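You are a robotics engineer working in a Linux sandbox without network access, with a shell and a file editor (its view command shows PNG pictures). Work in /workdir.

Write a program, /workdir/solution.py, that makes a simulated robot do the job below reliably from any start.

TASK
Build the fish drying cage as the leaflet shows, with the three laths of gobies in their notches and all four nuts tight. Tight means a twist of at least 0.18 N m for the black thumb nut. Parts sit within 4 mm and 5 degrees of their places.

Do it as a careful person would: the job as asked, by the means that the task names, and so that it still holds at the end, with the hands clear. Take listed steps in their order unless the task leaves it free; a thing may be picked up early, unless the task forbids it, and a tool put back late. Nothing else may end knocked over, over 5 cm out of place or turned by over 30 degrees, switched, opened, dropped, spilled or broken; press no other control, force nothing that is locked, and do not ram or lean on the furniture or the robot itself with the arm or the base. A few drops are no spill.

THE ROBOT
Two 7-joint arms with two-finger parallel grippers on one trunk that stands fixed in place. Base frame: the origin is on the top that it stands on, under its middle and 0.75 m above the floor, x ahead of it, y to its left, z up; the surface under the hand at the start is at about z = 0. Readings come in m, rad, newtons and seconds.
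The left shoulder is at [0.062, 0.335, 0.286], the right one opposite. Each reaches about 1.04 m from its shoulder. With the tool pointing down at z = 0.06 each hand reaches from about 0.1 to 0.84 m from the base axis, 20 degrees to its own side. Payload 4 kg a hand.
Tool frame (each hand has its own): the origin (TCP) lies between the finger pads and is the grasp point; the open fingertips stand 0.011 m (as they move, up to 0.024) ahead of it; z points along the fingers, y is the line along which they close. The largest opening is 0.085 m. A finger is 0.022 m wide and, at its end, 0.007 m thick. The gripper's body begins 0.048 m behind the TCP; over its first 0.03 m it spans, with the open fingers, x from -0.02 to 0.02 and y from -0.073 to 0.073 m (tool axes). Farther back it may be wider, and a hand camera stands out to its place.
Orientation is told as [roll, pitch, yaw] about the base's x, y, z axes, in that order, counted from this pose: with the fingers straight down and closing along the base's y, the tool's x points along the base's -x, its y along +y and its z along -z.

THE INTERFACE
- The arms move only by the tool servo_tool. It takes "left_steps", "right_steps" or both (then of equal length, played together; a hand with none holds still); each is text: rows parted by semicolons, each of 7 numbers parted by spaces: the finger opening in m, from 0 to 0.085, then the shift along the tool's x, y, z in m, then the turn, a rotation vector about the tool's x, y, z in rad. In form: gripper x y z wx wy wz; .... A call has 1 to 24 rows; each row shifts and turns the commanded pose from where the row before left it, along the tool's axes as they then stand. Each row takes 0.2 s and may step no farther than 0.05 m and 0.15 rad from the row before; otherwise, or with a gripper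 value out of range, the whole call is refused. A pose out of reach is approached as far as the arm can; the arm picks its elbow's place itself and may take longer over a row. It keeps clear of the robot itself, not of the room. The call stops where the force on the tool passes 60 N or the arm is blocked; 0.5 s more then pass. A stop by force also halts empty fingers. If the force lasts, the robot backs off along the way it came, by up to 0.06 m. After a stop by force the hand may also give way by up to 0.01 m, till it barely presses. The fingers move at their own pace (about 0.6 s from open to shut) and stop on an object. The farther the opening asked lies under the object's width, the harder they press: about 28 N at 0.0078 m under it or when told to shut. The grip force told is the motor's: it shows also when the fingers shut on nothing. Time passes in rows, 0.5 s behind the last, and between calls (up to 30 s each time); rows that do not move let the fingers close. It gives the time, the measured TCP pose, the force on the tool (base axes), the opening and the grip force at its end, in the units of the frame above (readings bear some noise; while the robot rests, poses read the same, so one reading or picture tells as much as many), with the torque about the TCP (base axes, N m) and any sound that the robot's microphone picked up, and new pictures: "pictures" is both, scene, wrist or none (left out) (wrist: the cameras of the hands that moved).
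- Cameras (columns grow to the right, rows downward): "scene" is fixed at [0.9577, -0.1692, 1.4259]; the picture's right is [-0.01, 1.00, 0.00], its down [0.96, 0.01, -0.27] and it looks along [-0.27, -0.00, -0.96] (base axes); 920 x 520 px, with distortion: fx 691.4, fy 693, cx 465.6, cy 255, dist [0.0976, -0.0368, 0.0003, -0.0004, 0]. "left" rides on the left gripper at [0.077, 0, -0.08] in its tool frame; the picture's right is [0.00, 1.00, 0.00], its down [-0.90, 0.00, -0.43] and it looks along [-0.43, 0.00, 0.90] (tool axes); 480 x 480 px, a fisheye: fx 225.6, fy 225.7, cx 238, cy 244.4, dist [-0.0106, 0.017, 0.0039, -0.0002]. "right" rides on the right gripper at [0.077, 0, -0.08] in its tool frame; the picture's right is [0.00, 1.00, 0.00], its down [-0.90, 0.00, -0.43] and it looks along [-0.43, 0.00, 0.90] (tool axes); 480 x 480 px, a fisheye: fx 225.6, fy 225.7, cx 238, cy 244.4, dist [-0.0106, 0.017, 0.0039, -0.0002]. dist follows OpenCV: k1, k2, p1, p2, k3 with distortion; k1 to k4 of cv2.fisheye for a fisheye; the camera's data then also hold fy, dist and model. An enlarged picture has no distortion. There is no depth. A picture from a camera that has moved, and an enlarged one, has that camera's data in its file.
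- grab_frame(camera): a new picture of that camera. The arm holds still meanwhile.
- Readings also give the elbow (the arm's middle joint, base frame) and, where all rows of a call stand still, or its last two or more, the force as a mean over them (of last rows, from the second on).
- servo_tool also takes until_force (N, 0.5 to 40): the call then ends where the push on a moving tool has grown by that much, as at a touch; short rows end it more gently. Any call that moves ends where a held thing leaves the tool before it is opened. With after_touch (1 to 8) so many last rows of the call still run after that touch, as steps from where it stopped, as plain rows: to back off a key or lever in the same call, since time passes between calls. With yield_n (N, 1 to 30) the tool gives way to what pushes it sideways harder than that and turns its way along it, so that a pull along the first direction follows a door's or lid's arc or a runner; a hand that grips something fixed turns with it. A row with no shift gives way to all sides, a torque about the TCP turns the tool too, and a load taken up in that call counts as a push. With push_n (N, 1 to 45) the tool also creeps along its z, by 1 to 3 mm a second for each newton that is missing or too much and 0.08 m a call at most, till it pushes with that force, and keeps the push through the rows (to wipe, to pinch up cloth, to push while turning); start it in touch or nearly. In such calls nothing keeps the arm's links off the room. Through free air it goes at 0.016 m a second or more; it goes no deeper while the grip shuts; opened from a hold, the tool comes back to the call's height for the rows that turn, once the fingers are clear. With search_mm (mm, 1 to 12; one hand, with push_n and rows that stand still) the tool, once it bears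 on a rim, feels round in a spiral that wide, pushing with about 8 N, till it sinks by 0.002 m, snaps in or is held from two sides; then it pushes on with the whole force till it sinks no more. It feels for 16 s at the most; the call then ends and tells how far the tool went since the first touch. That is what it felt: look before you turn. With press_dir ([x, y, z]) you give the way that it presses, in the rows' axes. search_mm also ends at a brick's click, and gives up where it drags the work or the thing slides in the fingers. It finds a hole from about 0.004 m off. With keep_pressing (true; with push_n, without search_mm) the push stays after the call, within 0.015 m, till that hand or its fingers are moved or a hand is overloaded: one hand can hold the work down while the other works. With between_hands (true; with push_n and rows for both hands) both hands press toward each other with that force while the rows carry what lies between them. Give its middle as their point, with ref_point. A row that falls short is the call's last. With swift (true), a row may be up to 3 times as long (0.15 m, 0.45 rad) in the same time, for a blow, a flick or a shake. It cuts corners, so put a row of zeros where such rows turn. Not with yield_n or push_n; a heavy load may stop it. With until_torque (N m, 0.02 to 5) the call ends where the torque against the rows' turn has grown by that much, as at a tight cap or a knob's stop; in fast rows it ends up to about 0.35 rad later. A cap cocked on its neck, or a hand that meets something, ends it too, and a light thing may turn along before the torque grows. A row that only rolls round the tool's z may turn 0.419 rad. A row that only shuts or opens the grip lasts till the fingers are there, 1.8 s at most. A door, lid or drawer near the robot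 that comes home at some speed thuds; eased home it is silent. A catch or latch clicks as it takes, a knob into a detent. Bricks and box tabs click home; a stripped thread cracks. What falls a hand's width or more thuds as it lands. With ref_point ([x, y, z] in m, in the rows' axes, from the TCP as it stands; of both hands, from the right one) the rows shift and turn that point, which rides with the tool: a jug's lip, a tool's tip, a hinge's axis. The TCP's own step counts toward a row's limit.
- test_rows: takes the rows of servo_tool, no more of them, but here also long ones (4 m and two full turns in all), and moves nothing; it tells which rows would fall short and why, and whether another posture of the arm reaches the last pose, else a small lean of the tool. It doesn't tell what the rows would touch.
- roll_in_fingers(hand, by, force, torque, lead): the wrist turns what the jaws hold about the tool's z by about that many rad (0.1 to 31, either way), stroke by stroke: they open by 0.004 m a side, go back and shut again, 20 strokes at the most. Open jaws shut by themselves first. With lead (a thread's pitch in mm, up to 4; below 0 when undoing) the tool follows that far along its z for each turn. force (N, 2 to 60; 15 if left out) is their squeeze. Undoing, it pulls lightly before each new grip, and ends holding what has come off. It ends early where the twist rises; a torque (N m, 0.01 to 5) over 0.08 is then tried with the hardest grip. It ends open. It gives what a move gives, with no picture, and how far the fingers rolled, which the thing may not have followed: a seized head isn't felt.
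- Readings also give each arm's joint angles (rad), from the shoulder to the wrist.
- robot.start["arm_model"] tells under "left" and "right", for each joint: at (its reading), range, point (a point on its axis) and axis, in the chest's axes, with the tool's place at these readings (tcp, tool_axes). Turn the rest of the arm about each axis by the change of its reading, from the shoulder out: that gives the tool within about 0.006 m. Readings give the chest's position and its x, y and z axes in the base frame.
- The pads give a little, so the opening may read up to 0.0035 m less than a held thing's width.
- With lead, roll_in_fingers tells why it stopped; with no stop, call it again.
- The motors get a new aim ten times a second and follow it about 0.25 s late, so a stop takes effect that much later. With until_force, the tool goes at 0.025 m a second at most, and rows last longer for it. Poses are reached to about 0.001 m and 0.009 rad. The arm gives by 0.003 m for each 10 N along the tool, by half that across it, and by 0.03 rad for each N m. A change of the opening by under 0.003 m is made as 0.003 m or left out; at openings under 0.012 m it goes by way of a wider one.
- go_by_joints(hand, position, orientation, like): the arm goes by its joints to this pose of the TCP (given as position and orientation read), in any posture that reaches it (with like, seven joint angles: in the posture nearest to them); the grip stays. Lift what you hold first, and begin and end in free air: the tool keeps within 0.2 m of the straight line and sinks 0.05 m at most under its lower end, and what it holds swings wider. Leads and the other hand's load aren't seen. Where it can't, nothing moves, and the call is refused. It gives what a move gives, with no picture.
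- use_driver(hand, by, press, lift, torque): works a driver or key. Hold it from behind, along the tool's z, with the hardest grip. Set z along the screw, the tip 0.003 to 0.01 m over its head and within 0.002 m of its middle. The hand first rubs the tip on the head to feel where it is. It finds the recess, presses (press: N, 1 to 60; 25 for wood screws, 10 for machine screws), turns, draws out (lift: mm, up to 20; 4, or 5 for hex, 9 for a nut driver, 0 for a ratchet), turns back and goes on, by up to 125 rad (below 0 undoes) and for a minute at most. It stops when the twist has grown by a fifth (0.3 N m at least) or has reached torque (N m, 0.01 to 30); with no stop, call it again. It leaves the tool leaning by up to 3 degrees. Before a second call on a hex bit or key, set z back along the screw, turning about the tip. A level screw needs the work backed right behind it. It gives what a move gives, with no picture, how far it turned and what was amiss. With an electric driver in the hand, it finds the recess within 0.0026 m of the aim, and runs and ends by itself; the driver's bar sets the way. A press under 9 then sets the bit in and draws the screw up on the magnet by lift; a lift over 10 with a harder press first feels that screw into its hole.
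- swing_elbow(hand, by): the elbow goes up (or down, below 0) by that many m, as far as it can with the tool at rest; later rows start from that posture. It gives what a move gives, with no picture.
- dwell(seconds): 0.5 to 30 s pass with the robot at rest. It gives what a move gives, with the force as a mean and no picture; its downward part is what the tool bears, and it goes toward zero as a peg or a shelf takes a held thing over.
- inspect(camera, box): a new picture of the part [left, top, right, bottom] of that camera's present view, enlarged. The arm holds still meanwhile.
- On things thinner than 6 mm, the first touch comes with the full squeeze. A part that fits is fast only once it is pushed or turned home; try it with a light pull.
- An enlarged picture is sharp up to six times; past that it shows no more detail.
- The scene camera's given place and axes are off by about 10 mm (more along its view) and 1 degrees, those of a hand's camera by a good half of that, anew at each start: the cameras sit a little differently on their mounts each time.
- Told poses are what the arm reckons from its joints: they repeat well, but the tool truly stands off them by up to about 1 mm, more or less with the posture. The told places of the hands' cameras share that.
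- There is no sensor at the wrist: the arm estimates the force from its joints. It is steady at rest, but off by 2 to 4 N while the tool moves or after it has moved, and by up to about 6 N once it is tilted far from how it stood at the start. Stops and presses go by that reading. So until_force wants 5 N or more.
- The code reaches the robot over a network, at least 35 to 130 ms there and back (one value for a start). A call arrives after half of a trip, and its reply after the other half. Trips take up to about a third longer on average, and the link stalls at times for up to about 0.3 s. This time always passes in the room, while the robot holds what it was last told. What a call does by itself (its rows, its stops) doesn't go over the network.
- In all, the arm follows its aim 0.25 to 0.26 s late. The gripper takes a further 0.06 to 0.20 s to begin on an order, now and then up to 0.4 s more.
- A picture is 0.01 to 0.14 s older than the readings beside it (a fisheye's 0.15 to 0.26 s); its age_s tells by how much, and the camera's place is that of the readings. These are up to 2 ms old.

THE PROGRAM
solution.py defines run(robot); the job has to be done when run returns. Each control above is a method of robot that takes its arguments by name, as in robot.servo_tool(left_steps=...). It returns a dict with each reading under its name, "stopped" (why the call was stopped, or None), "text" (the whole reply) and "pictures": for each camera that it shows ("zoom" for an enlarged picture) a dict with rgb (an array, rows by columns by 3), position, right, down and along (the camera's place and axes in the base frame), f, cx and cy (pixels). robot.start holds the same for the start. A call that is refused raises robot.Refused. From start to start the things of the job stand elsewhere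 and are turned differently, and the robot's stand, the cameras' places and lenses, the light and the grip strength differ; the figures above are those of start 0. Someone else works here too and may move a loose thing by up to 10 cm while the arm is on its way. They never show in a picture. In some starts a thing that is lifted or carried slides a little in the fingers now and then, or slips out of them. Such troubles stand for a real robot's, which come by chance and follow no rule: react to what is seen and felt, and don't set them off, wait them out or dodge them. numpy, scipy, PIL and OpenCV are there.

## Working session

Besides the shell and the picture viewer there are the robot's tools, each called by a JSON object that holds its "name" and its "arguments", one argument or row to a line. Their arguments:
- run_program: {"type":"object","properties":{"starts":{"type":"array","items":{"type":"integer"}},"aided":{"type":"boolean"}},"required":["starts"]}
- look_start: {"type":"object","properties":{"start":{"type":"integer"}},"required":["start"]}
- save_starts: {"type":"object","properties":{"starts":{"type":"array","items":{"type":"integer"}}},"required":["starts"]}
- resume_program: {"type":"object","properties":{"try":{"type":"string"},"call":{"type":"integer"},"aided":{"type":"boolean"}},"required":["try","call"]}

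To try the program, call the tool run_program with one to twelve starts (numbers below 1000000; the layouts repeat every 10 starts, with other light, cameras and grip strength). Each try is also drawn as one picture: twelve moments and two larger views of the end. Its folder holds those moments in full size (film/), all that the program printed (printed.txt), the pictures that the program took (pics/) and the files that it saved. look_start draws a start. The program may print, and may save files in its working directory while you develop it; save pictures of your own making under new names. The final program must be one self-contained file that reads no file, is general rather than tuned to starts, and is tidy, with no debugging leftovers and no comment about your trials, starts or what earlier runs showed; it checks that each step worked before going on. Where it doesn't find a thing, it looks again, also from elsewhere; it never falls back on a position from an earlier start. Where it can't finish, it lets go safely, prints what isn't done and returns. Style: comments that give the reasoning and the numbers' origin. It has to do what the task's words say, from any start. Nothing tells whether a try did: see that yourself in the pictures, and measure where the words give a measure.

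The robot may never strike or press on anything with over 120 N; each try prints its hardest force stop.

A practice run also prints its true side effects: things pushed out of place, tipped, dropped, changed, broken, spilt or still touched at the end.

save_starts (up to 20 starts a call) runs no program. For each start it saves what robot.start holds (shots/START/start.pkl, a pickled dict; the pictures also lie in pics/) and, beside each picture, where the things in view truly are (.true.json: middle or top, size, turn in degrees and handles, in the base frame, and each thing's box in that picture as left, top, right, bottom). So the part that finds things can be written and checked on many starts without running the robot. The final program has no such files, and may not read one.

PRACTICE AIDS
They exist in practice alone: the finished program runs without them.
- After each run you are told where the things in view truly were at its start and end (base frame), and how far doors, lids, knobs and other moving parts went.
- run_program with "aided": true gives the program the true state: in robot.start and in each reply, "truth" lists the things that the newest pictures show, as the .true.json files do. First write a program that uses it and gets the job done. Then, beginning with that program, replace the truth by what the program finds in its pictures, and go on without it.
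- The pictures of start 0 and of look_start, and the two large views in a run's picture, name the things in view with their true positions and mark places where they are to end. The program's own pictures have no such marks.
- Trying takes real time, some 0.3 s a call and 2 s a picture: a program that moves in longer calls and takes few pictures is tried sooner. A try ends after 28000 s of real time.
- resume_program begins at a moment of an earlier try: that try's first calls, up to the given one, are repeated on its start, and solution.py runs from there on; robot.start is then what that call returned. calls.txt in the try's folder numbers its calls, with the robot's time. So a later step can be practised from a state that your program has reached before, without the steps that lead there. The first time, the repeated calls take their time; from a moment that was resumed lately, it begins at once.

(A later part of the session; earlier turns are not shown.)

{"name": "run_program", "arguments": {
  "starts": [330,331,332,333,334,335,336,338,339,340,341,357],
  "aided": true
}}

```text
start 330: the program ran to its end; ended at 1183 s after 814 calls; force stops 0; side effects: none; picture: runs/044_start330/film.png
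truly, at the start (base frame, m): grooved post middle [0.608, -0.28, 0.076], turned 90.0 degrees; grooved post middle [0.608, -0.21, 0.076], turned 180.0 degrees; grooved post middle [0.608, -0.14, 0.076], turned 90.0 degrees; grooved post middle [0.608, -0.07, 0.076], turned 180.0 degrees; long gauze panel middle [0.423, -0.465, 0.074], turned 90.0 degrees; long gauze panel middle [0.498, -0.465, 0.074], turned 90.0 degrees; short gauze panel middle [0.572, -0.445, 0.075], turned 90.0 degrees; short gauze panel middle [0.647, -0.445, 0.075], turned 90.0 degrees; lath of gobies middle [0.675, 0.11, 0.07], turned 180.0 degrees; lath of gobies middle [0.63, 0.11, 0.07], turned 180.0 degrees; lath of gobies middle [0.585, 0.11, 0.07], turned 180.0 degrees; cage roof middle [0.46, 0.11, 0.025], turned 90.0 degrees; black thumb nut middle [0.67, -0.28, 0.016], turned 90.0 degrees; black thumb nut middle [0.67, -0.21, 0.016], turned 90.0 degrees; black thumb nut middle [0.67, -0.14, 0.016], turned 90.0 degrees; black thumb nut middle [0.67, -0.07, 0.016], turned 90.0 degrees
truly, at the end (base frame, m): grooved post middle [0.537, -0.276, 0.096], turned 91.0 degrees; grooved post middle [0.537, -0.076, 0.096], turned -179.0 degrees; grooved post middle [0.407, -0.275, 0.096], turned 0.0 degrees; grooved post middle [0.408, -0.075, 0.096], turned -90.0 degrees; long gauze panel middle [0.537, -0.176, 0.095], turned -90.0 degrees; long gauze panel middle [0.407, -0.176, 0.095], turned -90.0 degrees; short gauze panel middle [0.473, -0.076, 0.095], turned -180.0 degrees; short gauze panel middle [0.472, -0.275, 0.095], turned -180.0 degrees; lath of gobies middle [0.472, -0.232, 0.107], turned 90.0 degrees; lath of gobies middle [0.472, -0.176, 0.107], turned -90.0 degrees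; lath of gobies middle [0.472, -0.121, 0.107], turned -90.0 degrees; cage roof middle [0.474, -0.176, 0.18], turned 90.0 degrees; black thumb nut middle [0.67, -0.28, 0.016], turned 90.0 degrees; black thumb nut middle [0.67, -0.21, 0.016], turned 90.0 degrees; black thumb nut middle [0.67, -0.14, 0.016], turned 90.0 degrees; black thumb nut middle [0.67, -0.07, 0.016], turned 90.0 degrees
Setback: the long panel slipped out of the right hand
REFUSED go_by_joints it found no way there; nothing moved
Setback: the lath does not sit
Not done: a nut is missing; a nut is missing; a nut is missing; a nut is missing
real s 1941 cpu 299 {'servo_tool': 857, 'go_by_joints': 55, 'grab_frame': 234, 'inspect': 183, 'swing_elbow': 5} calls 815

start 331: the program ran to its end; ended at 808 s after 594 calls; force stops 0; side effects: none; picture: runs/044_start331/film.png
truly, at the start (base frame, m): grooved post middle [0.608, -0.08, 0.076], turned 90.0 degrees; grooved post middle [0.608, -0.01, 0.076], turned 180.0 degrees; grooved post middle [0.608, 0.06, 0.076], turned 90.0 degrees; grooved post middle [0.608, 0.13, 0.076], turned 180.0 degrees; long gauze panel middle [0.424, -0.265, 0.074], turned 90.0 degrees; long gauze panel middle [0.499, -0.265, 0.074], turned 90.0 degrees; short gauze panel middle [0.572, -0.245, 0.075], turned 90.0 degrees; short gauze panel middle [0.647, -0.245, 0.075], turned 90.0 degrees; lath of gobies middle [0.675, 0.31, 0.07], turned 180.0 degrees; lath of gobies middle [0.63, 0.31, 0.07], turned 180.0 degrees; lath of gobies middle [0.585, 0.31, 0.07], turned 180.0 degrees; cage roof middle [0.46, 0.31, 0.025], turned 90.0 degrees; black thumb nut middle [0.67, -0.08, 0.016], turned 90.0 degrees; black thumb nut middle [0.67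, -0.01, 0.016], turned 90.0 degrees; black thumb nut middle [0.67, 0.06, 0.016], turned 90.0 degrees; black thumb nut middle [0.67, 0.13, 0.016], turned 90.0 degrees
truly, at the end (base frame, m): grooved post middle [0.537, -0.075, 0.096], turned 92.0 degrees; grooved post middle [0.408, -0.075, 0.096], turned -1.0 degrees; grooved post middle [0.538, 0.125, 0.096], turned 179.0 degrees; long gauze panel middle [0.538, 0.025, 0.095], turned 90.0 degrees; short gauze panel middle [0.473, 0.126, 0.095], turned 0.0 degrees; short gauze panel middle [0.472, -0.075, 0.095], turned 0.0 degrees; lath of gobies middle [0.472, 0.025, 0.107], turned -90.0 degrees; lath of gobies middle [0.472, -0.031, 0.107], turned -90.0 degrees; cage roof middle [0.473, 0.025, 0.18], turned 90.0 degrees; black thumb nut middle [0.67, -0.08, 0.016], turned 90.0 degrees; black thumb nut middle [0.67, -0.01, 0.016], turned 90.0 degrees; black thumb nut middle [0.67, 0.06, 0.016], turned 90.0 degrees; black thumb nut middle [0.67, 0.13, 0.016], turned 90.0 degrees; scrap tray middle [0.565, -0.645, 0.014], turned 90.0 degrees; fish drying cage leaflet middle [0.247, 0.331, 0.133], turned 93.0 degrees; hand seamer leaflet middle [0.291, -0.875, 0.133], turned 90.0 degrees
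Not done: a nut is missing; a nut is missing; a nut is missing; a nut is missing
real s 1484 cpu 189 {'servo_tool': 650, 'go_by_joints': 10, 'grab_frame': 193, 'inspect': 152} calls 595

start 332: the program ran to its end; ended at 762 s after 593 calls; force stops 0; side effects: none; picture: runs/044_start332/film.png
truly, at the start (base frame, m): grooved post middle [0.608, -0.08, 0.076], turned 90.0 degrees; grooved post middle [0.608, -0.01, 0.076], turned 180.0 degrees; grooved post middle [0.608, 0.06, 0.076], turned 90.0 degrees; grooved post middle [0.608, 0.13, 0.076], turned 180.0 degrees; long gauze panel middle [0.424, -0.265, 0.074], turned 90.0 degrees; long gauze panel middle [0.499, -0.265, 0.074], turned 90.0 degrees; short gauze panel middle [0.572, -0.245, 0.075], turned 90.0 degrees; short gauze panel middle [0.647, -0.245, 0.075], turned 90.0 degrees; lath of gobies middle [0.675, 0.31, 0.07], turned 180.0 degrees; lath of gobies middle [0.63, 0.31, 0.07], turned 180.0 degrees; lath of gobies middle [0.585, 0.31, 0.07], turned 180.0 degrees; cage roof middle [0.46, 0.31, 0.025], turned 90.0 degrees; black thumb nut middle [0.67, -0.08, 0.016], turned 90.0 degrees; black thumb nut middle [0.67, -0.01, 0.016], turned 90.0 degrees; black thumb nut middle [0.67, 0.06, 0.016], turned 90.0 degrees; black thumb nut middle [0.67, 0.13, 0.016], turned 90.0 degrees
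truly, at the end (base frame, m): grooved post middle [0.539, -0.076, 0.096], turned 90.0 degrees; grooved post middle [0.408, -0.075, 0.096], turned 1.0 degrees; grooved post middle [0.539, 0.125, 0.096], turned 178.0 degrees; long gauze panel middle [0.538, 0.025, 0.095], turned 90.0 degrees; short gauze panel middle [0.474, 0.125, 0.095], turned 0.0 degrees; short gauze panel middle [0.474, -0.075, 0.095], turned 0.0 degrees; lath of gobies middle [0.473, -0.03, 0.107], turned -90.0 degrees; lath of gobies middle [0.472, 0.026, 0.107], turned -90.0 degrees; cage roof middle [0.473, 0.024, 0.18], turned 90.0 degrees; black thumb nut middle [0.67, -0.08, 0.016], turned 90.0 degrees; black thumb nut middle [0.67, -0.01, 0.016], turned 90.0 degrees; black thumb nut middle [0.67, 0.06, 0.016], turned 90.0 degrees; black thumb nut middle [0.67, 0.13, 0.016], turned 90.0 degrees; scrap tray middle [0.565, -0.645, 0.014], turned 90.0 degrees; hand seamer leaflet middle [0.291, -0.875, 0.133], turned 90.0 degrees; fish drying cage leaflet middle [0.236, 0.261, 0.133], turned 85.0 degrees
Not done: a nut is missing; a nut is missing; a nut is missing; a nut is missing
real s 1496 cpu 188 {'servo_tool': 674, 'go_by_joints': 15, 'grab_frame': 185, 'inspect': 143} calls 594

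start 333: the program ran to its end; ended at 811 s after 583 calls; force stops 0; side effects: none; picture: runs/044_start333/film.png
truly, at the start (base frame, m): grooved post middle [0.608, -0.28, 0.076], turned 90.0 degrees; grooved post middle [0.608, -0.21, 0.076], turned 180.0 degrees; grooved post middle [0.608, -0.14, 0.076], turned 90.0 degrees; grooved post middle [0.608, -0.07, 0.076], turned 180.0 degrees; long gauze panel middle [0.424, -0.465, 0.074], turned 90.0 degrees; long gauze panel middle [0.499, -0.465, 0.074], turned 90.0 degrees; short gauze panel middle [0.572, -0.445, 0.075], turned 90.0 degrees; short gauze panel middle [0.647, -0.445, 0.075], turned 90.0 degrees; lath of gobies middle [0.675, 0.11, 0.07], turned 180.0 degrees; lath of gobies middle [0.63, 0.11, 0.07], turned 180.0 degrees; lath of gobies middle [0.585, 0.11, 0.07], turned 180.0 degrees; cage roof middle [0.46, 0.11, 0.025], turned 90.0 degrees; black thumb nut middle [0.67, -0.28, 0.016], turned 90.0 degrees; black thumb nut middle [0.67, -0.21, 0.016], turned 90.0 degrees; black thumb nut middle [0.67, -0.14, 0.016], turned 90.0 degrees; black thumb nut middle [0.67, -0.07, 0.016], turned 90.0 degrees
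truly, at the end (base frame, m): grooved post middle [0.538, -0.275, 0.096], turned 90.0 degrees; grooved post middle [0.539, -0.075, 0.096], turned -180.0 degrees; grooved post middle [0.408, -0.275, 0.096], turned -1.0 degrees; grooved post middle [0.409, -0.075, 0.096], turned -88.0 degrees; long gauze panel middle [0.539, -0.175, 0.095], turned -90.0 degrees; long gauze panel middle [0.409, -0.174, 0.095], turned -90.0 degrees; short gauze panel middle [0.474, -0.075, 0.095], turned -180.0 degrees; short gauze panel middle [0.473, -0.276, 0.095], turned 180.0 degrees; lath of gobies middle [0.473, -0.175, 0.107], turned -90.0 degrees; lath of gobies middle [0.474, -0.23, 0.107], turned 89.0 degrees; lath of gobies middle [0.473, -0.12, 0.107], turned -91.0 degrees; cage roof middle [0.473, -0.175, 0.18], turned 90.0 degrees; black thumb nut middle [0.67, -0.28, 0.016], turned 90.0 degrees; black thumb nut middle [0.67, -0.21, 0.016], turned 90.0 degrees; black thumb nut middle [0.67, -0.14, 0.016], turned 90.0 degrees; black thumb nut middle [0.67, -0.07, 0.016], turned 90.0 degrees
Not done: a nut is missing; a nut is missing; a nut is missing; a nut is missing
real s 1519 cpu 190 {'servo_tool': 688, 'go_by_joints': 13, 'grab_frame': 183, 'inspect': 159} calls 584

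start 334: the program ran to its end; ended at 775 s after 609 calls; force stops 0; side effects: none; picture: runs/044_start334/film.png
truly, at the start (base frame, m): grooved post middle [0.608, -0.28, 0.076], turned 90.0 degrees; grooved post middle [0.608, -0.21, 0.076], turned 180.0 degrees; grooved post middle [0.608, -0.14, 0.076], turned 90.0 degrees; grooved post middle [0.608, -0.07, 0.076], turned 180.0 degrees; long gauze panel middle [0.423, -0.465, 0.074], turned 90.0 degrees; long gauze panel middle [0.498, -0.465, 0.074], turned 90.0 degrees; short gauze panel middle [0.572, -0.445, 0.075], turned 90.0 degrees; short gauze panel middle [0.647, -0.445, 0.075], turned 90.0 degrees; lath of gobies middle [0.675, 0.11, 0.07], turned 180.0 degrees; lath of gobies middle [0.63, 0.11, 0.07], turned 180.0 degrees; lath of gobies middle [0.585, 0.11, 0.07], turned 180.0 degrees; cage roof middle [0.46, 0.11, 0.025], turned 90.0 degrees; black thumb nut middle [0.67, -0.28, 0.016], turned 90.0 degrees; black thumb nut middle [0.67, -0.21, 0.016], turned 90.0 degrees; black thumb nut middle [0.67, -0.14, 0.016], turned 90.0 degrees; black thumb nut middle [0.67, -0.07, 0.016], turned 90.0 degrees
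truly, at the end (base frame, m): grooved post middle [0.538, -0.276, 0.096], turned 90.0 degrees; grooved post middle [0.538, -0.076, 0.096], turned 179.0 degrees; grooved post middle [0.407, -0.274, 0.096], turned 0.0 degrees; grooved post middle [0.408, -0.075, 0.096], turned -90.0 degrees; long gauze panel middle [0.407, -0.174, 0.095], turned -90.0 degrees; long gauze panel middle [0.537, -0.177, 0.095], turned -90.0 degrees; short gauze panel middle [0.472, -0.275, 0.095], turned 179.0 degrees; short gauze panel middle [0.473, -0.075, 0.095], turned 179.0 degrees; lath of gobies middle [0.471, -0.176, 0.107], turned -91.0 degrees; lath of gobies middle [0.473, -0.23, 0.107], turned 89.0 degrees; lath of gobies middle [0.473, -0.12, 0.107], turned -91.0 degrees; cage roof middle [0.473, -0.176, 0.18], turned 90.0 degrees; black thumb nut middle [0.67, -0.28, 0.016], turned 90.0 degrees; black thumb nut middle [0.67, -0.21, 0.016], turned 90.0 degrees; black thumb nut middle [0.67, -0.14, 0.016], turned 90.0 degrees; black thumb nut middle [0.67, -0.07, 0.016], turned 90.0 degrees
Not done: a nut is missing; a nut is missing; a nut is missing; a nut is missing
real s 1519 cpu 184 {'servo_tool': 710, 'go_by_joints': 13, 'grab_frame': 193, 'inspect': 140} calls 610

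start 335: the program ran to its end; ended at 851 s after 641 calls; force stops 0; side effects: none; picture: runs/044_start335/film.png
truly, at the start (base frame, m): grooved post middle [0.608, -0.28, 0.076], turned 90.0 degrees; grooved post middle [0.608, -0.21, 0.076], turned 180.0 degrees; grooved post middle [0.608, -0.14, 0.076], turned 90.0 degrees; grooved post middle [0.608, -0.07, 0.076], turned 180.0 degrees; long gauze panel middle [0.424, -0.465, 0.074], turned 90.0 degrees; long gauze panel middle [0.499, -0.465, 0.074], turned 90.0 degrees; short gauze panel middle [0.572, -0.445, 0.075], turned 90.0 degrees; short gauze panel middle [0.647, -0.445, 0.075], turned 90.0 degrees; lath of gobies middle [0.675, 0.11, 0.07], turned 180.0 degrees; lath of gobies middle [0.63, 0.11, 0.07], turned 180.0 degrees; lath of gobies middle [0.585, 0.11, 0.07], turned 180.0 degrees; cage roof middle [0.46, 0.11, 0.025], turned 90.0 degrees; black thumb nut middle [0.67, -0.28, 0.016], turned 90.0 degrees; black thumb nut middle [0.67, -0.21, 0.016], turned 90.0 degrees; black thumb nut middle [0.67, -0.14, 0.016], turned 90.0 degrees; black thumb nut middle [0.67, -0.07, 0.016], turned 90.0 degrees
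truly, at the end (base frame, m): grooved post middle [0.539, -0.275, 0.096], turned 90.0 degrees; grooved post middle [0.539, -0.074, 0.096], turned -179.0 degrees; grooved post middle [0.409, -0.274, 0.096], turned 0.0 degrees; grooved post middle [0.409, -0.075, 0.096], turned -89.0 degrees; long gauze panel middle [0.41, -0.174, 0.095], turned -90.0 degrees; long gauze panel middle [0.539, -0.175, 0.095], turned -90.0 degrees; short gauze panel middle [0.474, -0.075, 0.095], turned -179.0 degrees; short gauze panel middle [0.474, -0.275, 0.095], turned -180.0 degrees; lath of gobies middle [0.475, -0.176, 0.107], turned -90.0 degrees; lath of gobies middle [0.475, -0.229, 0.107], turned 90.0 degrees; lath of gobies middle [0.475, -0.12, 0.107], turned -90.0 degrees; cage roof middle [0.474, -0.174, 0.18], turned 90.0 degrees; black thumb nut middle [0.67, -0.28, 0.016], turned 90.0 degrees; black thumb nut middle [0.67, -0.21, 0.016], turned 90.0 degrees; black thumb nut middle [0.67, -0.14, 0.016], turned 90.0 degrees; black thumb nut middle [0.67, -0.07, 0.016], turned 90.0 degrees
Not done: a nut is missing; a nut is missing; a nut is missing; a nut is missing
real s 1591 cpu 212 {'servo_tool': 714, 'go_by_joints': 9, 'grab_frame': 196, 'inspect': 156, 'swing_elbow': 1} calls 642

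start 336: the program ran to its end; ended at 794 s after 585 calls; force stops 0; side effects: none; picture: runs/044_start336/film.png
truly, at the start (base frame, m): grooved post middle [0.608, -0.08, 0.076], turned 90.0 degrees; grooved post middle [0.608, -0.01, 0.076], turned 180.0 degrees; grooved post middle [0.608, 0.06, 0.076], turned 90.0 degrees; grooved post middle [0.608, 0.13, 0.076], turned 180.0 degrees; long gauze panel middle [0.424, -0.265, 0.074], turned 90.0 degrees; long gauze panel middle [0.499, -0.265, 0.074], turned 90.0 degrees; short gauze panel middle [0.572, -0.245, 0.075], turned 90.0 degrees; short gauze panel middle [0.647, -0.245, 0.075], turned 90.0 degrees; lath of gobies middle [0.675, 0.31, 0.07], turned 180.0 degrees; lath of gobies middle [0.63, 0.31, 0.07], turned 180.0 degrees; lath of gobies middle [0.585, 0.31, 0.07], turned 180.0 degrees; cage roof middle [0.46, 0.31, 0.025], turned 90.0 degrees; black thumb nut middle [0.67, -0.08, 0.016], turned 90.0 degrees; black thumb nut middle [0.67, -0.01, 0.016], turned 90.0 degrees; black thumb nut middle [0.67, 0.06, 0.016], turned 90.0 degrees; black thumb nut middle [0.67, 0.13, 0.016], turned 90.0 degrees
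truly, at the end (base frame, m): grooved post middle [0.538, -0.075, 0.096], turned 90.0 degrees; grooved post middle [0.408, 0.125, 0.096], turned -90.0 degrees; grooved post middle [0.408, -0.075, 0.096], turned -1.0 degrees; grooved post middle [0.538, 0.126, 0.096], turned 180.0 degrees; long gauze panel middle [0.538, 0.026, 0.095], turned 90.0 degrees; short gauze panel middle [0.472, 0.125, 0.095], turned 0.0 degrees; short gauze panel middle [0.473, -0.076, 0.095], turned 0.0 degrees; lath of gobies middle [0.473, 0.025, 0.107], turned -89.0 degrees; lath of gobies middle [0.473, -0.029, 0.107], turned -90.0 degrees; cage roof middle [0.473, 0.024, 0.18], turned 90.0 degrees; black thumb nut middle [0.67, -0.08, 0.016], turned 90.0 degrees; black thumb nut middle [0.67, -0.01, 0.016], turned 90.0 degrees; black thumb nut middle [0.67, 0.06, 0.016], turned 90.0 degrees; black thumb nut middle [0.67, 0.13, 0.016], turned 90.0 degrees; scrap tray middle [0.565, -0.645, 0.014], turned 90.0 degrees; fish drying cage leaflet middle [0.245, 0.327, 0.133], turned 92.0 degrees
Not done: a nut is missing; a nut is missing; a nut is missing; a nut is missing
real s 1479 cpu 202 {'servo_tool': 635, 'go_by_joints': 13, 'grab_frame': 183, 'inspect': 156} calls 586

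start 338: the program ran to its end; ended at 954 s after 666 calls; force stops 0; side effects: none; picture: runs/044_start338/film.png
truly, at the start (base frame, m): grooved post middle [0.608, -0.28, 0.076], turned 90.0 degrees; grooved post middle [0.608, -0.21, 0.076], turned 180.0 degrees; grooved post middle [0.608, -0.14, 0.076], turned 90.0 degrees; grooved post middle [0.608, -0.07, 0.076], turned 180.0 degrees; long gauze panel middle [0.423, -0.465, 0.074], turned 90.0 degrees; long gauze panel middle [0.498, -0.465, 0.074], turned 90.0 degrees; short gauze panel middle [0.572, -0.445, 0.075], turned 90.0 degrees; short gauze panel middle [0.647, -0.445, 0.075], turned 90.0 degrees; lath of gobies middle [0.675, 0.11, 0.07], turned 180.0 degrees; lath of gobies middle [0.63, 0.11, 0.07], turned 180.0 degrees; lath of gobies middle [0.585, 0.11, 0.07], turned 180.0 degrees; cage roof middle [0.46, 0.11, 0.025], turned 90.0 degrees; black thumb nut middle [0.67, -0.28, 0.016], turned 90.0 degrees; black thumb nut middle [0.67, -0.21, 0.016], turned 90.0 degrees; black thumb nut middle [0.67, -0.14, 0.016], turned 90.0 degrees; black thumb nut middle [0.67, -0.07, 0.016], turned 90.0 degrees
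truly, at the end (base frame, m): grooved post middle [0.537, -0.275, 0.096], turned 92.0 degrees; grooved post middle [0.537, -0.075, 0.096], turned 178.0 degrees; grooved post middle [0.408, -0.276, 0.096], turned 0.0 degrees; grooved post middle [0.408, -0.076, 0.096], turned -90.0 degrees; long gauze panel middle [0.408, -0.175, 0.095], turned -90.0 degrees; long gauze panel middle [0.536, -0.176, 0.095], turned -90.0 degrees; short gauze panel middle [0.472, -0.076, 0.095], turned -180.0 degrees; short gauze panel middle [0.472, -0.275, 0.095], turned -180.0 degrees; lath of gobies middle [0.472, -0.231, 0.107], turned 90.0 degrees; lath of gobies middle [0.472, -0.176, 0.107], turned 90.0 degrees; lath of gobies middle [0.471, -0.12, 0.107], turned -91.0 degrees; cage roof middle [0.474, -0.176, 0.18], turned 90.0 degrees; black thumb nut middle [0.67, -0.28, 0.016], turned 90.0 degrees; black thumb nut middle [0.67, -0.21, 0.016], turned 90.0 degrees; black thumb nut middle [0.67, -0.14, 0.016], turned 90.0 degrees; black thumb nut middle [0.67, -0.07, 0.016], turned 90.0 degrees
Setback: the short panel slipped out of the right hand
Not done: a nut is missing; a nut is missing; a nut is missing; a nut is missing
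real s 1659 cpu 242 {'servo_tool': 724, 'go_by_joints': 10, 'grab_frame': 210, 'inspect': 177} calls 667

start 339: the program ran to its end; ended at 1019 s after 705 calls; force stops 0; side effects: none; picture: runs/044_start339/film.png
truly, at the start (base frame, m): grooved post middle [0.608, -0.28, 0.076], turned 90.0 degrees; grooved post middle [0.608, -0.21, 0.076], turned 180.0 degrees; grooved post middle [0.608, -0.14, 0.076], turned 90.0 degrees; grooved post middle [0.608, -0.07, 0.076], turned 180.0 degrees; long gauze panel middle [0.424, -0.465, 0.074], turned 90.0 degrees; long gauze panel middle [0.499, -0.465, 0.074], turned 90.0 degrees; short gauze panel middle [0.572, -0.445, 0.075], turned 90.0 degrees; short gauze panel middle [0.647, -0.445, 0.075], turned 90.0 degrees; lath of gobies middle [0.675, 0.11, 0.07], turned 180.0 degrees; lath of gobies middle [0.63, 0.11, 0.07], turned 180.0 degrees; lath of gobies middle [0.585, 0.11, 0.07], turned 180.0 degrees; cage roof middle [0.46, 0.11, 0.025], turned 90.0 degrees; black thumb nut middle [0.67, -0.28, 0.016], turned 90.0 degrees; black thumb nut middle [0.67, -0.21, 0.016], turned 90.0 degrees; black thumb nut middle [0.67, -0.14, 0.016], turned 90.0 degrees; black thumb nut middle [0.67, -0.07, 0.016], turned 90.0 degrees
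truly, at the end (base frame, m): grooved post middle [0.537, -0.276, 0.096], turned 90.0 degrees; grooved post middle [0.538, -0.075, 0.096], turned -179.0 degrees; grooved post middle [0.408, -0.275, 0.096], turned 1.0 degrees; grooved post middle [0.408, -0.075, 0.096], turned -91.0 degrees; long gauze panel middle [0.407, -0.175, 0.095], turned -90.0 degrees; long gauze panel middle [0.538, -0.176, 0.095], turned -90.0 degrees; short gauze panel middle [0.473, -0.074, 0.095], turned 180.0 degrees; short gauze panel middle [0.473, -0.275, 0.095], turned 180.0 degrees; lath of gobies middle [0.474, -0.23, 0.107], turned 89.0 degrees; lath of gobies middle [0.472, -0.176, 0.107], turned -91.0 degrees; lath of gobies middle [0.472, -0.121, 0.107], turned -90.0 degrees; cage roof middle [0.474, -0.175, 0.18], turned 90.0 degrees; black thumb nut middle [0.67, -0.28, 0.016], turned 90.0 degrees; black thumb nut middle [0.67, -0.21, 0.016], turned 90.0 degrees; black thumb nut middle [0.67, -0.14, 0.016], turned 90.0 degrees; black thumb nut middle [0.67, -0.07, 0.016], turned 90.0 degrees
Setback: the lath does not sit
Setback: the lath does not sit
Not done: a nut is missing; a nut is missing; a nut is missing; a nut is missing
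real s 1804 cpu 259 {'servo_tool': 821, 'go_by_joints': 13, 'grab_frame': 229, 'inspect': 181, 'swing_elbow': 2} calls 706

start 340: the program ran to its end; ended at 1101 s after 775 calls; force stops 0; side effects: none; picture: runs/044_start340/film.png
truly, at the start (base frame, m): grooved post middle [0.608, -0.28, 0.076], turned 90.0 degrees; grooved post middle [0.608, -0.21, 0.076], turned 180.0 degrees; grooved post middle [0.608, -0.14, 0.076], turned 90.0 degrees; grooved post middle [0.608, -0.07, 0.076], turned 180.0 degrees; long gauze panel middle [0.423, -0.465, 0.074], turned 90.0 degrees; long gauze panel middle [0.498, -0.465, 0.074], turned 90.0 degrees; short gauze panel middle [0.572, -0.445, 0.075], turned 90.0 degrees; short gauze panel middle [0.647, -0.445, 0.075], turned 90.0 degrees; lath of gobies middle [0.675, 0.11, 0.07], turned 180.0 degrees; lath of gobies middle [0.63, 0.11, 0.07], turned 180.0 degrees; lath of gobies middle [0.585, 0.11, 0.07], turned 180.0 degrees; cage roof middle [0.46, 0.11, 0.025], turned 90.0 degrees; black thumb nut middle [0.67, -0.28, 0.016], turned 90.0 degrees; black thumb nut middle [0.67, -0.21, 0.016], turned 90.0 degrees; black thumb nut middle [0.67, -0.14, 0.016], turned 90.0 degrees; black thumb nut middle [0.67, -0.07, 0.016], turned 90.0 degrees
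truly, at the end (base frame, m): grooved post middle [0.537, -0.275, 0.096], turned 91.0 degrees; grooved post middle [0.537, -0.075, 0.096], turned 178.0 degrees; grooved post middle [0.408, -0.275, 0.096], turned 2.0 degrees; grooved post middle [0.407, -0.075, 0.096], turned -90.0 degrees; long gauze panel middle [0.407, -0.174, 0.095], turned -90.0 degrees; long gauze panel middle [0.537, -0.175, 0.095], turned -90.0 degrees; short gauze panel middle [0.472, -0.275, 0.095], turned 179.0 degrees; short gauze panel middle [0.472, -0.074, 0.095], turned -180.0 degrees; lath of gobies middle [0.471, -0.229, 0.107], turned 90.0 degrees; lath of gobies middle [0.471, -0.174, 0.107], turned -90.0 degrees; lath of gobies middle [0.472, -0.12, 0.107], turned -90.0 degrees; cage roof middle [0.473, -0.175, 0.18], turned 90.0 degrees; black thumb nut middle [0.67, -0.28, 0.016], turned 90.0 degrees; black thumb nut middle [0.67, -0.21, 0.016], turned 90.0 degrees; black thumb nut middle [0.67, -0.14, 0.016], turned 90.0 degrees; black thumb nut middle [0.67, -0.07, 0.016], turned 90.0 degrees
Setback: the post slipped out of the right hand
Setback: the roof slipped out of the right hand
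Not done: a nut is missing; a nut is missing; a nut is missing; a nut is missing
real s 1827 cpu 294 {'servo_tool': 828, 'go_by_joints': 10, 'grab_frame': 225, 'inspect': 188, 'swing_elbow': 2} calls 776

start 341: the program ran to its end; ended at 796 s after 603 calls; force stops 0; side effects: none; picture: runs/044_start341/film.png
truly, at the start (base frame, m): grooved post middle [0.608, -0.08, 0.076], turned 90.0 degrees; grooved post middle [0.608, -0.01, 0.076], turned 180.0 degrees; grooved post middle [0.608, 0.06, 0.076], turned 90.0 degrees; grooved post middle [0.608, 0.13, 0.076], turned 180.0 degrees; long gauze panel middle [0.424, -0.265, 0.074], turned 90.0 degrees; long gauze panel middle [0.499, -0.265, 0.074], turned 90.0 degrees; short gauze panel middle [0.572, -0.245, 0.075], turned 90.0 degrees; short gauze panel middle [0.647, -0.245, 0.075], turned 90.0 degrees; lath of gobies middle [0.675, 0.31, 0.07], turned 180.0 degrees; lath of gobies middle [0.63, 0.31, 0.07], turned 180.0 degrees; lath of gobies middle [0.585, 0.31, 0.07], turned 180.0 degrees; cage roof middle [0.46, 0.31, 0.025], turned 90.0 degrees; black thumb nut middle [0.67, -0.08, 0.016], turned 90.0 degrees; black thumb nut middle [0.67, -0.01, 0.016], turned 90.0 degrees; black thumb nut middle [0.67, 0.06, 0.016], turned 90.0 degrees; black thumb nut middle [0.67, 0.13, 0.016], turned 90.0 degrees
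truly, at the end (base frame, m): grooved post middle [0.538, -0.076, 0.096], turned 91.0 degrees; grooved post middle [0.408, -0.075, 0.096], turned 0.0 degrees; grooved post middle [0.539, 0.126, 0.096], turned 180.0 degrees; long gauze panel middle [0.538, 0.025, 0.095], turned 90.0 degrees; short gauze panel middle [0.474, 0.125, 0.095], turned 1.0 degrees; short gauze panel middle [0.472, -0.076, 0.095], turned 0.0 degrees; lath of gobies middle [0.474, -0.031, 0.107], turned -89.0 degrees; lath of gobies middle [0.474, 0.025, 0.107], turned -90.0 degrees; cage roof middle [0.474, 0.026, 0.18], turned 90.0 degrees; black thumb nut middle [0.67, -0.08, 0.016], turned 90.0 degrees; black thumb nut middle [0.67, -0.01, 0.016], turned 90.0 degrees; black thumb nut middle [0.67, 0.06, 0.016], turned 90.0 degrees; black thumb nut middle [0.67, 0.13, 0.016], turned 90.0 degrees; scrap tray middle [0.565, -0.645, 0.014], turned 90.0 degrees; fish drying cage leaflet middle [0.247, 0.331, 0.133], turned 93.0 degrees; hand seamer leaflet middle [0.291, -0.875, 0.133], turned 90.0 degrees
Not done: a nut is missing; a nut is missing; a nut is missing; a nut is missing
real s 1471 cpu 196 {'servo_tool': 640, 'go_by_joints': 11, 'grab_frame': 191, 'inspect': 155} calls 604

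start 357: the simulator could not run this start; take another
```

```bash
cd /workdir && ls runs | tail -3 && tail -12 solution.py && for r in 044_start339 044_start330; do echo "== $r"; grep -v "refit\|cands\|fits\|base 0" runs/$r/notes.txt | grep -B16 "SETBACK.*does not sit" | cut -c1-170; done
```

```text
044_start339
044_start340
044_start341
    job = Job(robot); job.rig.call("dwell", seconds=0.5); _load(job, st)
    return job
def _exp(robot):
    job = Job(robot)
    nt = job.next_task
    def next_task():
        t = nt()
        if t and t[0] == job.fill and t[1][0].kind == "nut": return None
        return t
    job.next_task = next_task
    job.build(); job.finish()
run = _wrap(_exp)
== 044_start339
#472    placed lath share 0.97 [ 1.1  1.5 -0.3 24.   4.1 -9.5]
== state 472 t 643.0 fill
plan 
#480 pick lath right share 0.96 moved [-1.3 -0.3  1.5 -3.3 -1.7 -0.6] [675.5 108.7 115.2]
   miss [ 0.7 -0.4  0.2  2.8  2.6  1.6]
   there 0.63 95
   opening 7.9 25.3 [ 0.  -1.1 -0.5]
#487    held share 0.99 [-0.8  0.  -0.3  0.  -4.5  0. ] -> [-0.4 -0.  -0.3 -0.4 -4.5  2. ]
#491 far share 0.99 [-0.7 -0.3  6.5  0.3 -4.3  1.5] [ 0.7 -0.9  1. ]
   miss [-0.1  1.   0.6  0.1  1.4  2.5]
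   miss [-0.4 -0.4  0.4  0.4  1.2  2.3]
#498    peck False [-0.5 -0.8 -6.9  0.2  3.7  4.7] [1.2 0.  3.6]
   call 499 servo_tool STOP stopped in row 5 (right hand): touch | t: 693.0
   home True [ 0.7 -0.5  1.5  1.2  0.7  4.1] [0.2 0.1 1.3]
== state 502 t 696.1 inspect
#509    placed lath share 0.94 [ -3.6  -0.7   8.    1.   92.  -11.4]
SETBACK #509 the lath does not sit
--
   there 0.89 1617
   there 0.90 1750
== state 526 t 729.2 fill
plan 
#534 pick lath right share 0.94 moved [-0.1  0.1  1.7 -0.2  2.6  1.1] [ 468.8 -230.9  160.8]
   miss [-0.3  0.1  0.3 -0.7  2.3 -0.7]
   there 0.95 89
   opening 7.9 24.7 [ 1.5 -1.9  0.4]
#541    held share 0.89 [-0.2  0.  -0.2  0.  -3.2  0. ] -> [ 0.8  0.1 -0.2  0.1 -3.4 -0.6]
#545 far share 0.93 [ 0.7  0.1  2.  -1.2 -4.1 -2.9] [ 1.3 -1.4 -1. ]
   miss [-0.1  0.6  0.5 -3.2  0.4  0.6]
#550    peck False [ 0.6  0.  -6.5  2.2  5.4  4.2] [ 2.  -2.5  3.7]
   call 551 servo_tool STOP stopped in row 5 (right hand): touch | t: 789.9
   home True [ 1.4  0.   6.6  3.2 -0.6  2.2] [ 2.2 -1.1 -0.7]
== state 554 t 793.0 inspect
#561    placed lath share 0.97 [ -2.8   0.3   3.7  14.6  37.1 -10.1]
SETBACK #561 the lath does not sit
== 044_start330
#591    placed lath share 0.98 [ 0.9  0.9  0.1 17.3 -4.9 -0.3]
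== state 591 t 865.3 fill
plan 
#599 pick lath right share 0.90 moved [ -1.2  -0.7   0.8 -10.1  -2.2   1.8] [676.  107.7 115.1]
   miss [-0.4 -0.1 -0.5 -1.4  3.7  6.8]
   there 0.43 91
   opening 8.1 24.7 [-0.8  2.3  1.3]
#606    held share 0.95 [-0.1  0.  -0.1  0.  -4.7  0. ] -> [-0.2 -0.2 -0.1 -0.2 -4.7  1. ]
#610 far share 0.79 [-0.4 -0.2 21.5 -0.1 -5.1  0.9] [ 0.9 -0.1  2.7]
   miss [-0.8  0.2  0.1  1.3  2.9 -8.3]
   miss [ 0.2  0.2 -0.2  0.9  2.8  0.5]
#617    peck False [-0.5  0.9 -7.9  2.6  3.7  1. ] [-0.2  0.9  0.7]
   call 618 servo_tool STOP stopped in row 5 (right hand): touch | t: 913.2
   home True [-0.3  0.8  1.5  0.7  1.7  0.3] [0.3 1.2 2.4]
== state 621 t 916.1 inspect
#628    placed lath share 0.95 [-8.6 -0.7  5.2 11.9 66.2  7.4]
SETBACK #628 the lath does not sit
```

```bash
cd /workdir; cat build.sh; ls src dev | head -100; wc -l src/*; timeout 120 python dev/slides.py 044 2>&1 | tail -40
```

```text
#!/bin/bash
# usage: build.sh [dev/experiment.py]   (no argument: the clean program)
cd /workdir
cat src/*.py > dev/sol.py
if [ -n "$1" ]; then cat src/*.py dev/hook.py "$@" > solution.py; else cat src/*.py | grep -v '# DEBUG$' > solution.py; fi
python3 -c "import ast;ast.parse(open('/workdir/solution.py').read())" && wc -l solution.py
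dev:
after.py
args.py
base0.py
cam.py
cases.py
dims.json
drops.py
ed.py
exp_drop.py
exp_fast.py
exp_feel.py
exp_flat.py
exp_flat2.py
exp_job.py
exp_nut.py
exp_nut2.py
exp_nut3.py
exp_res.py
exp_res2.py
exp_res3.py
exp_slip.py
exp_survey.py
fallback_034.py
fallback_040.py
finds.py
g0.py
h39.txt
h41.txt
holds.py
hook.py
joints.py
k.py
kin.py
lab.py
m2.py
m3.py
m4.py
m5.py
m6.py
m7.py
m8.py
m9.py
measure.py
mont.py
nuts.py
nuts2.py
old040.py
open040.png
open_cage.py
outs.py
p0.txt
p1.txt
replay.py
show_drop.py
slide.py
slides.py
sol.py
stat.py
summ.py
t1.py
t10.py
t11.py
t12.py
t13.py
t14.py
t15.py
t16.py
t17.py
t18.py
t19.py
t2.py
t20.py
t21.py
t22.py
t23.py
t24.py
t25.py
t26.py
t27.py
t3.py
t30.py
t4.py
t40.py
t41.py
t42.py
t43.py
t44.py
t5.py
t6.py
t7.py
t8.py
t9.py
truth.py

src:
10_head.py
20_shapes.py
30_vision.py
40_search.py
    93 src/10_head.py
   260 src/20_shapes.py
   229 src/30_vision.py
   186 src/40_search.py
   236 src/45_stray.py
   247 src/50_arms.py
   253 src/60_bench.py
   337 src/70_plan.py
   220 src/75_hands.py
   401 src/80_job.py
  2462 total
044 330 17 short 4@8s(p6); long OUT@8s(p7); lath 15@4s(p13)
044 333 12 post 15@9s(p3); lath 6@17s(p10)
044 334 12 long 6@9s(p7)
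044 338 13 short OUT@4s(p6)
044 340 15 post OUT@4s(p3); short 5@8s(p6); lath 6@8s(p11); roof OUT@5s(p14)
Counter({'grooved post': 49, 'lath of gobies': 36, 'long gauze panel': 24, 'short gauze panel': 23, 'cage roof': 12}) {'grooved post': array([22., 32., 45.]), 'short gauze panel': array([20., 30., 42.]), 'long gauze panel': array([20., 29., 42.]), 'lath of gobies': array([22., 30., 44.]), 'cage roof': array([22., 33., 44.])}
```

```bash
cd /workdir; ./build.sh; diff dev/fallback_040.py solution.py; grep -n DEBUG solution.py; awk 'length>130' solution.py | head; python -c "import ast;ast.parse(open('solution.py').read());print('ok')"
```

```text
2410 solution.py
1247,1248c1247,1249
< # The leaflet leans on its easel between the robot and the mat's left half: how far ahead it reaches how high (mm).
< EASEL = (220, 280), (320, 140)
---
> # The leaflet, an A3 sheet, leans back on its easel between the robot and the mat's left half. These are the least
> # and the most that its foot stands ahead (m), and its slant (rad), as triangulated in the hand cameras' pictures.
> EASEL, SLANT = (0.29, 0.34), 0.52
1286,1288c1287,1292
<     def obstacles(self, part):
<         """What a hand has to keep clear of when it takes a part: the other parts, their holders and the ground."""
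<         room = Shape()
---
>     def obstacles(self, part, tight=False):
>         """What a hand has to keep clear of when it takes a part: the ground, the leaflet, other parts and their holders.
> 
>         The leaflet is taken to stand as near as it can, or in a tight spot where it does on average.
>         """
>         ground, sheet = Shape(), Shape()
1290,1293c1294,1298
<         room.box((-500, -1500, -100), (1500, 1500, np.clip(lowest, self.mat - MAT, self.mat) / MM))
<         for front, height in EASEL:
<             room.box((-500, self.base.pose[1, 3] / MM - 20, 0), (front, 1500, height))
<         return [Body("room", np.eye(4), shape=room.finish())] + self.all_but(part)
---
>         ground.box((-500, -1500, -100), (1500, 1500, np.clip(lowest, self.mat - MAT, self.mat) / MM))
>         sheet.box((-300, -20, -50), (0, 1500, 310))
>         easel = shift(np.mean(EASEL) if tight else EASEL[1], self.base.pose[1, 3]) @ turn(y=-SLANT)
>         room = [Body("ground", np.eye(4), shape=ground.finish()), Body("leaflet", easel, shape=sheet.finish())]
>         return room + self.all_but(part)
1453c1458
<         return abs(aside) < 0.62 and not (aside > 0 and point[0] < EASEL[1][0] * MM - 0.03)
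---
>         return abs(aside) < 0.62 and not (aside > 0 and point[0] < EASEL[0])
1697a1703
>         """Fingertips that go down beside a part on the bare table may meet the mat's edge."""
1699c1705,1706
<         return grasp.cost + strain(hand, tool) + 0.2 * np.linalg.norm(hand.aim[:2, 3] - tool[:2, 3]) + 2 * self.failures(tool)
---
>         risk = 2 * self.failures(tool) + (apply(tool, (0, 0, fingertip(grasp.width)))[2] < self.bench.mat)
>         return grasp.cost + strain(hand, tool) + 0.2 * np.linalg.norm(hand.aim[:2, 3] - tool[:2, 3]) + risk
1703c1710
<         tool, (ground, *things) = part.place() @ grasp.pose, self.bench.obstacles(part)
---
>         tool, (ground, *things) = part.place() @ grasp.pose, self.bench.obstacles(part, tight=margin < 0)
1710c1717
<         points, obstacles = apply(part.place(), part.shape.points), self.bench.obstacles(part)
---
>         points, obstacles = apply(part.place(), part.shape.points), self.bench.obstacles(part, tight=True)
1855c1862
<         hold = hand.load
---
>         hold, first, results = hand.load, hand.load.pose, []
1857,1858c1864,1871
<         for _ in range(2):  # a slide may be longer than one sweep reaches
<             refit(views, hold.part, hold, spans, (0.3, 0.2, 1, 3, 2, 2), self.bench.bodies(), 0.02)
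---
>         # A slide may use up most of a 32 mm bite, more than a sweep reaches. So the fit is also begun from far down,
>         # and believed there if clearly more of the outline agrees; a nut is too short for that.
>         for depth, handicap in ((0, 0), (18 * MM, 0.08))[:1 if hold.part.kind == "nut" else 2]:
>             hold.pose = first @ shift(z=depth)
>             for _ in range(2):
>                 share = refit(views, hold.part, hold, spans, (0.3, 0.2, 1, 3, 2, 2), self.bench.bodies(), 0.02)
>             results.append((share - handicap, hold.pose))
>         hold.pose = max(results, key=lambda result: result[0])[1]
1891a1905
>         hand.aim = hand.pose  # rows are relative: over a long way, half a degree between the two adds up to several mm
ok
```

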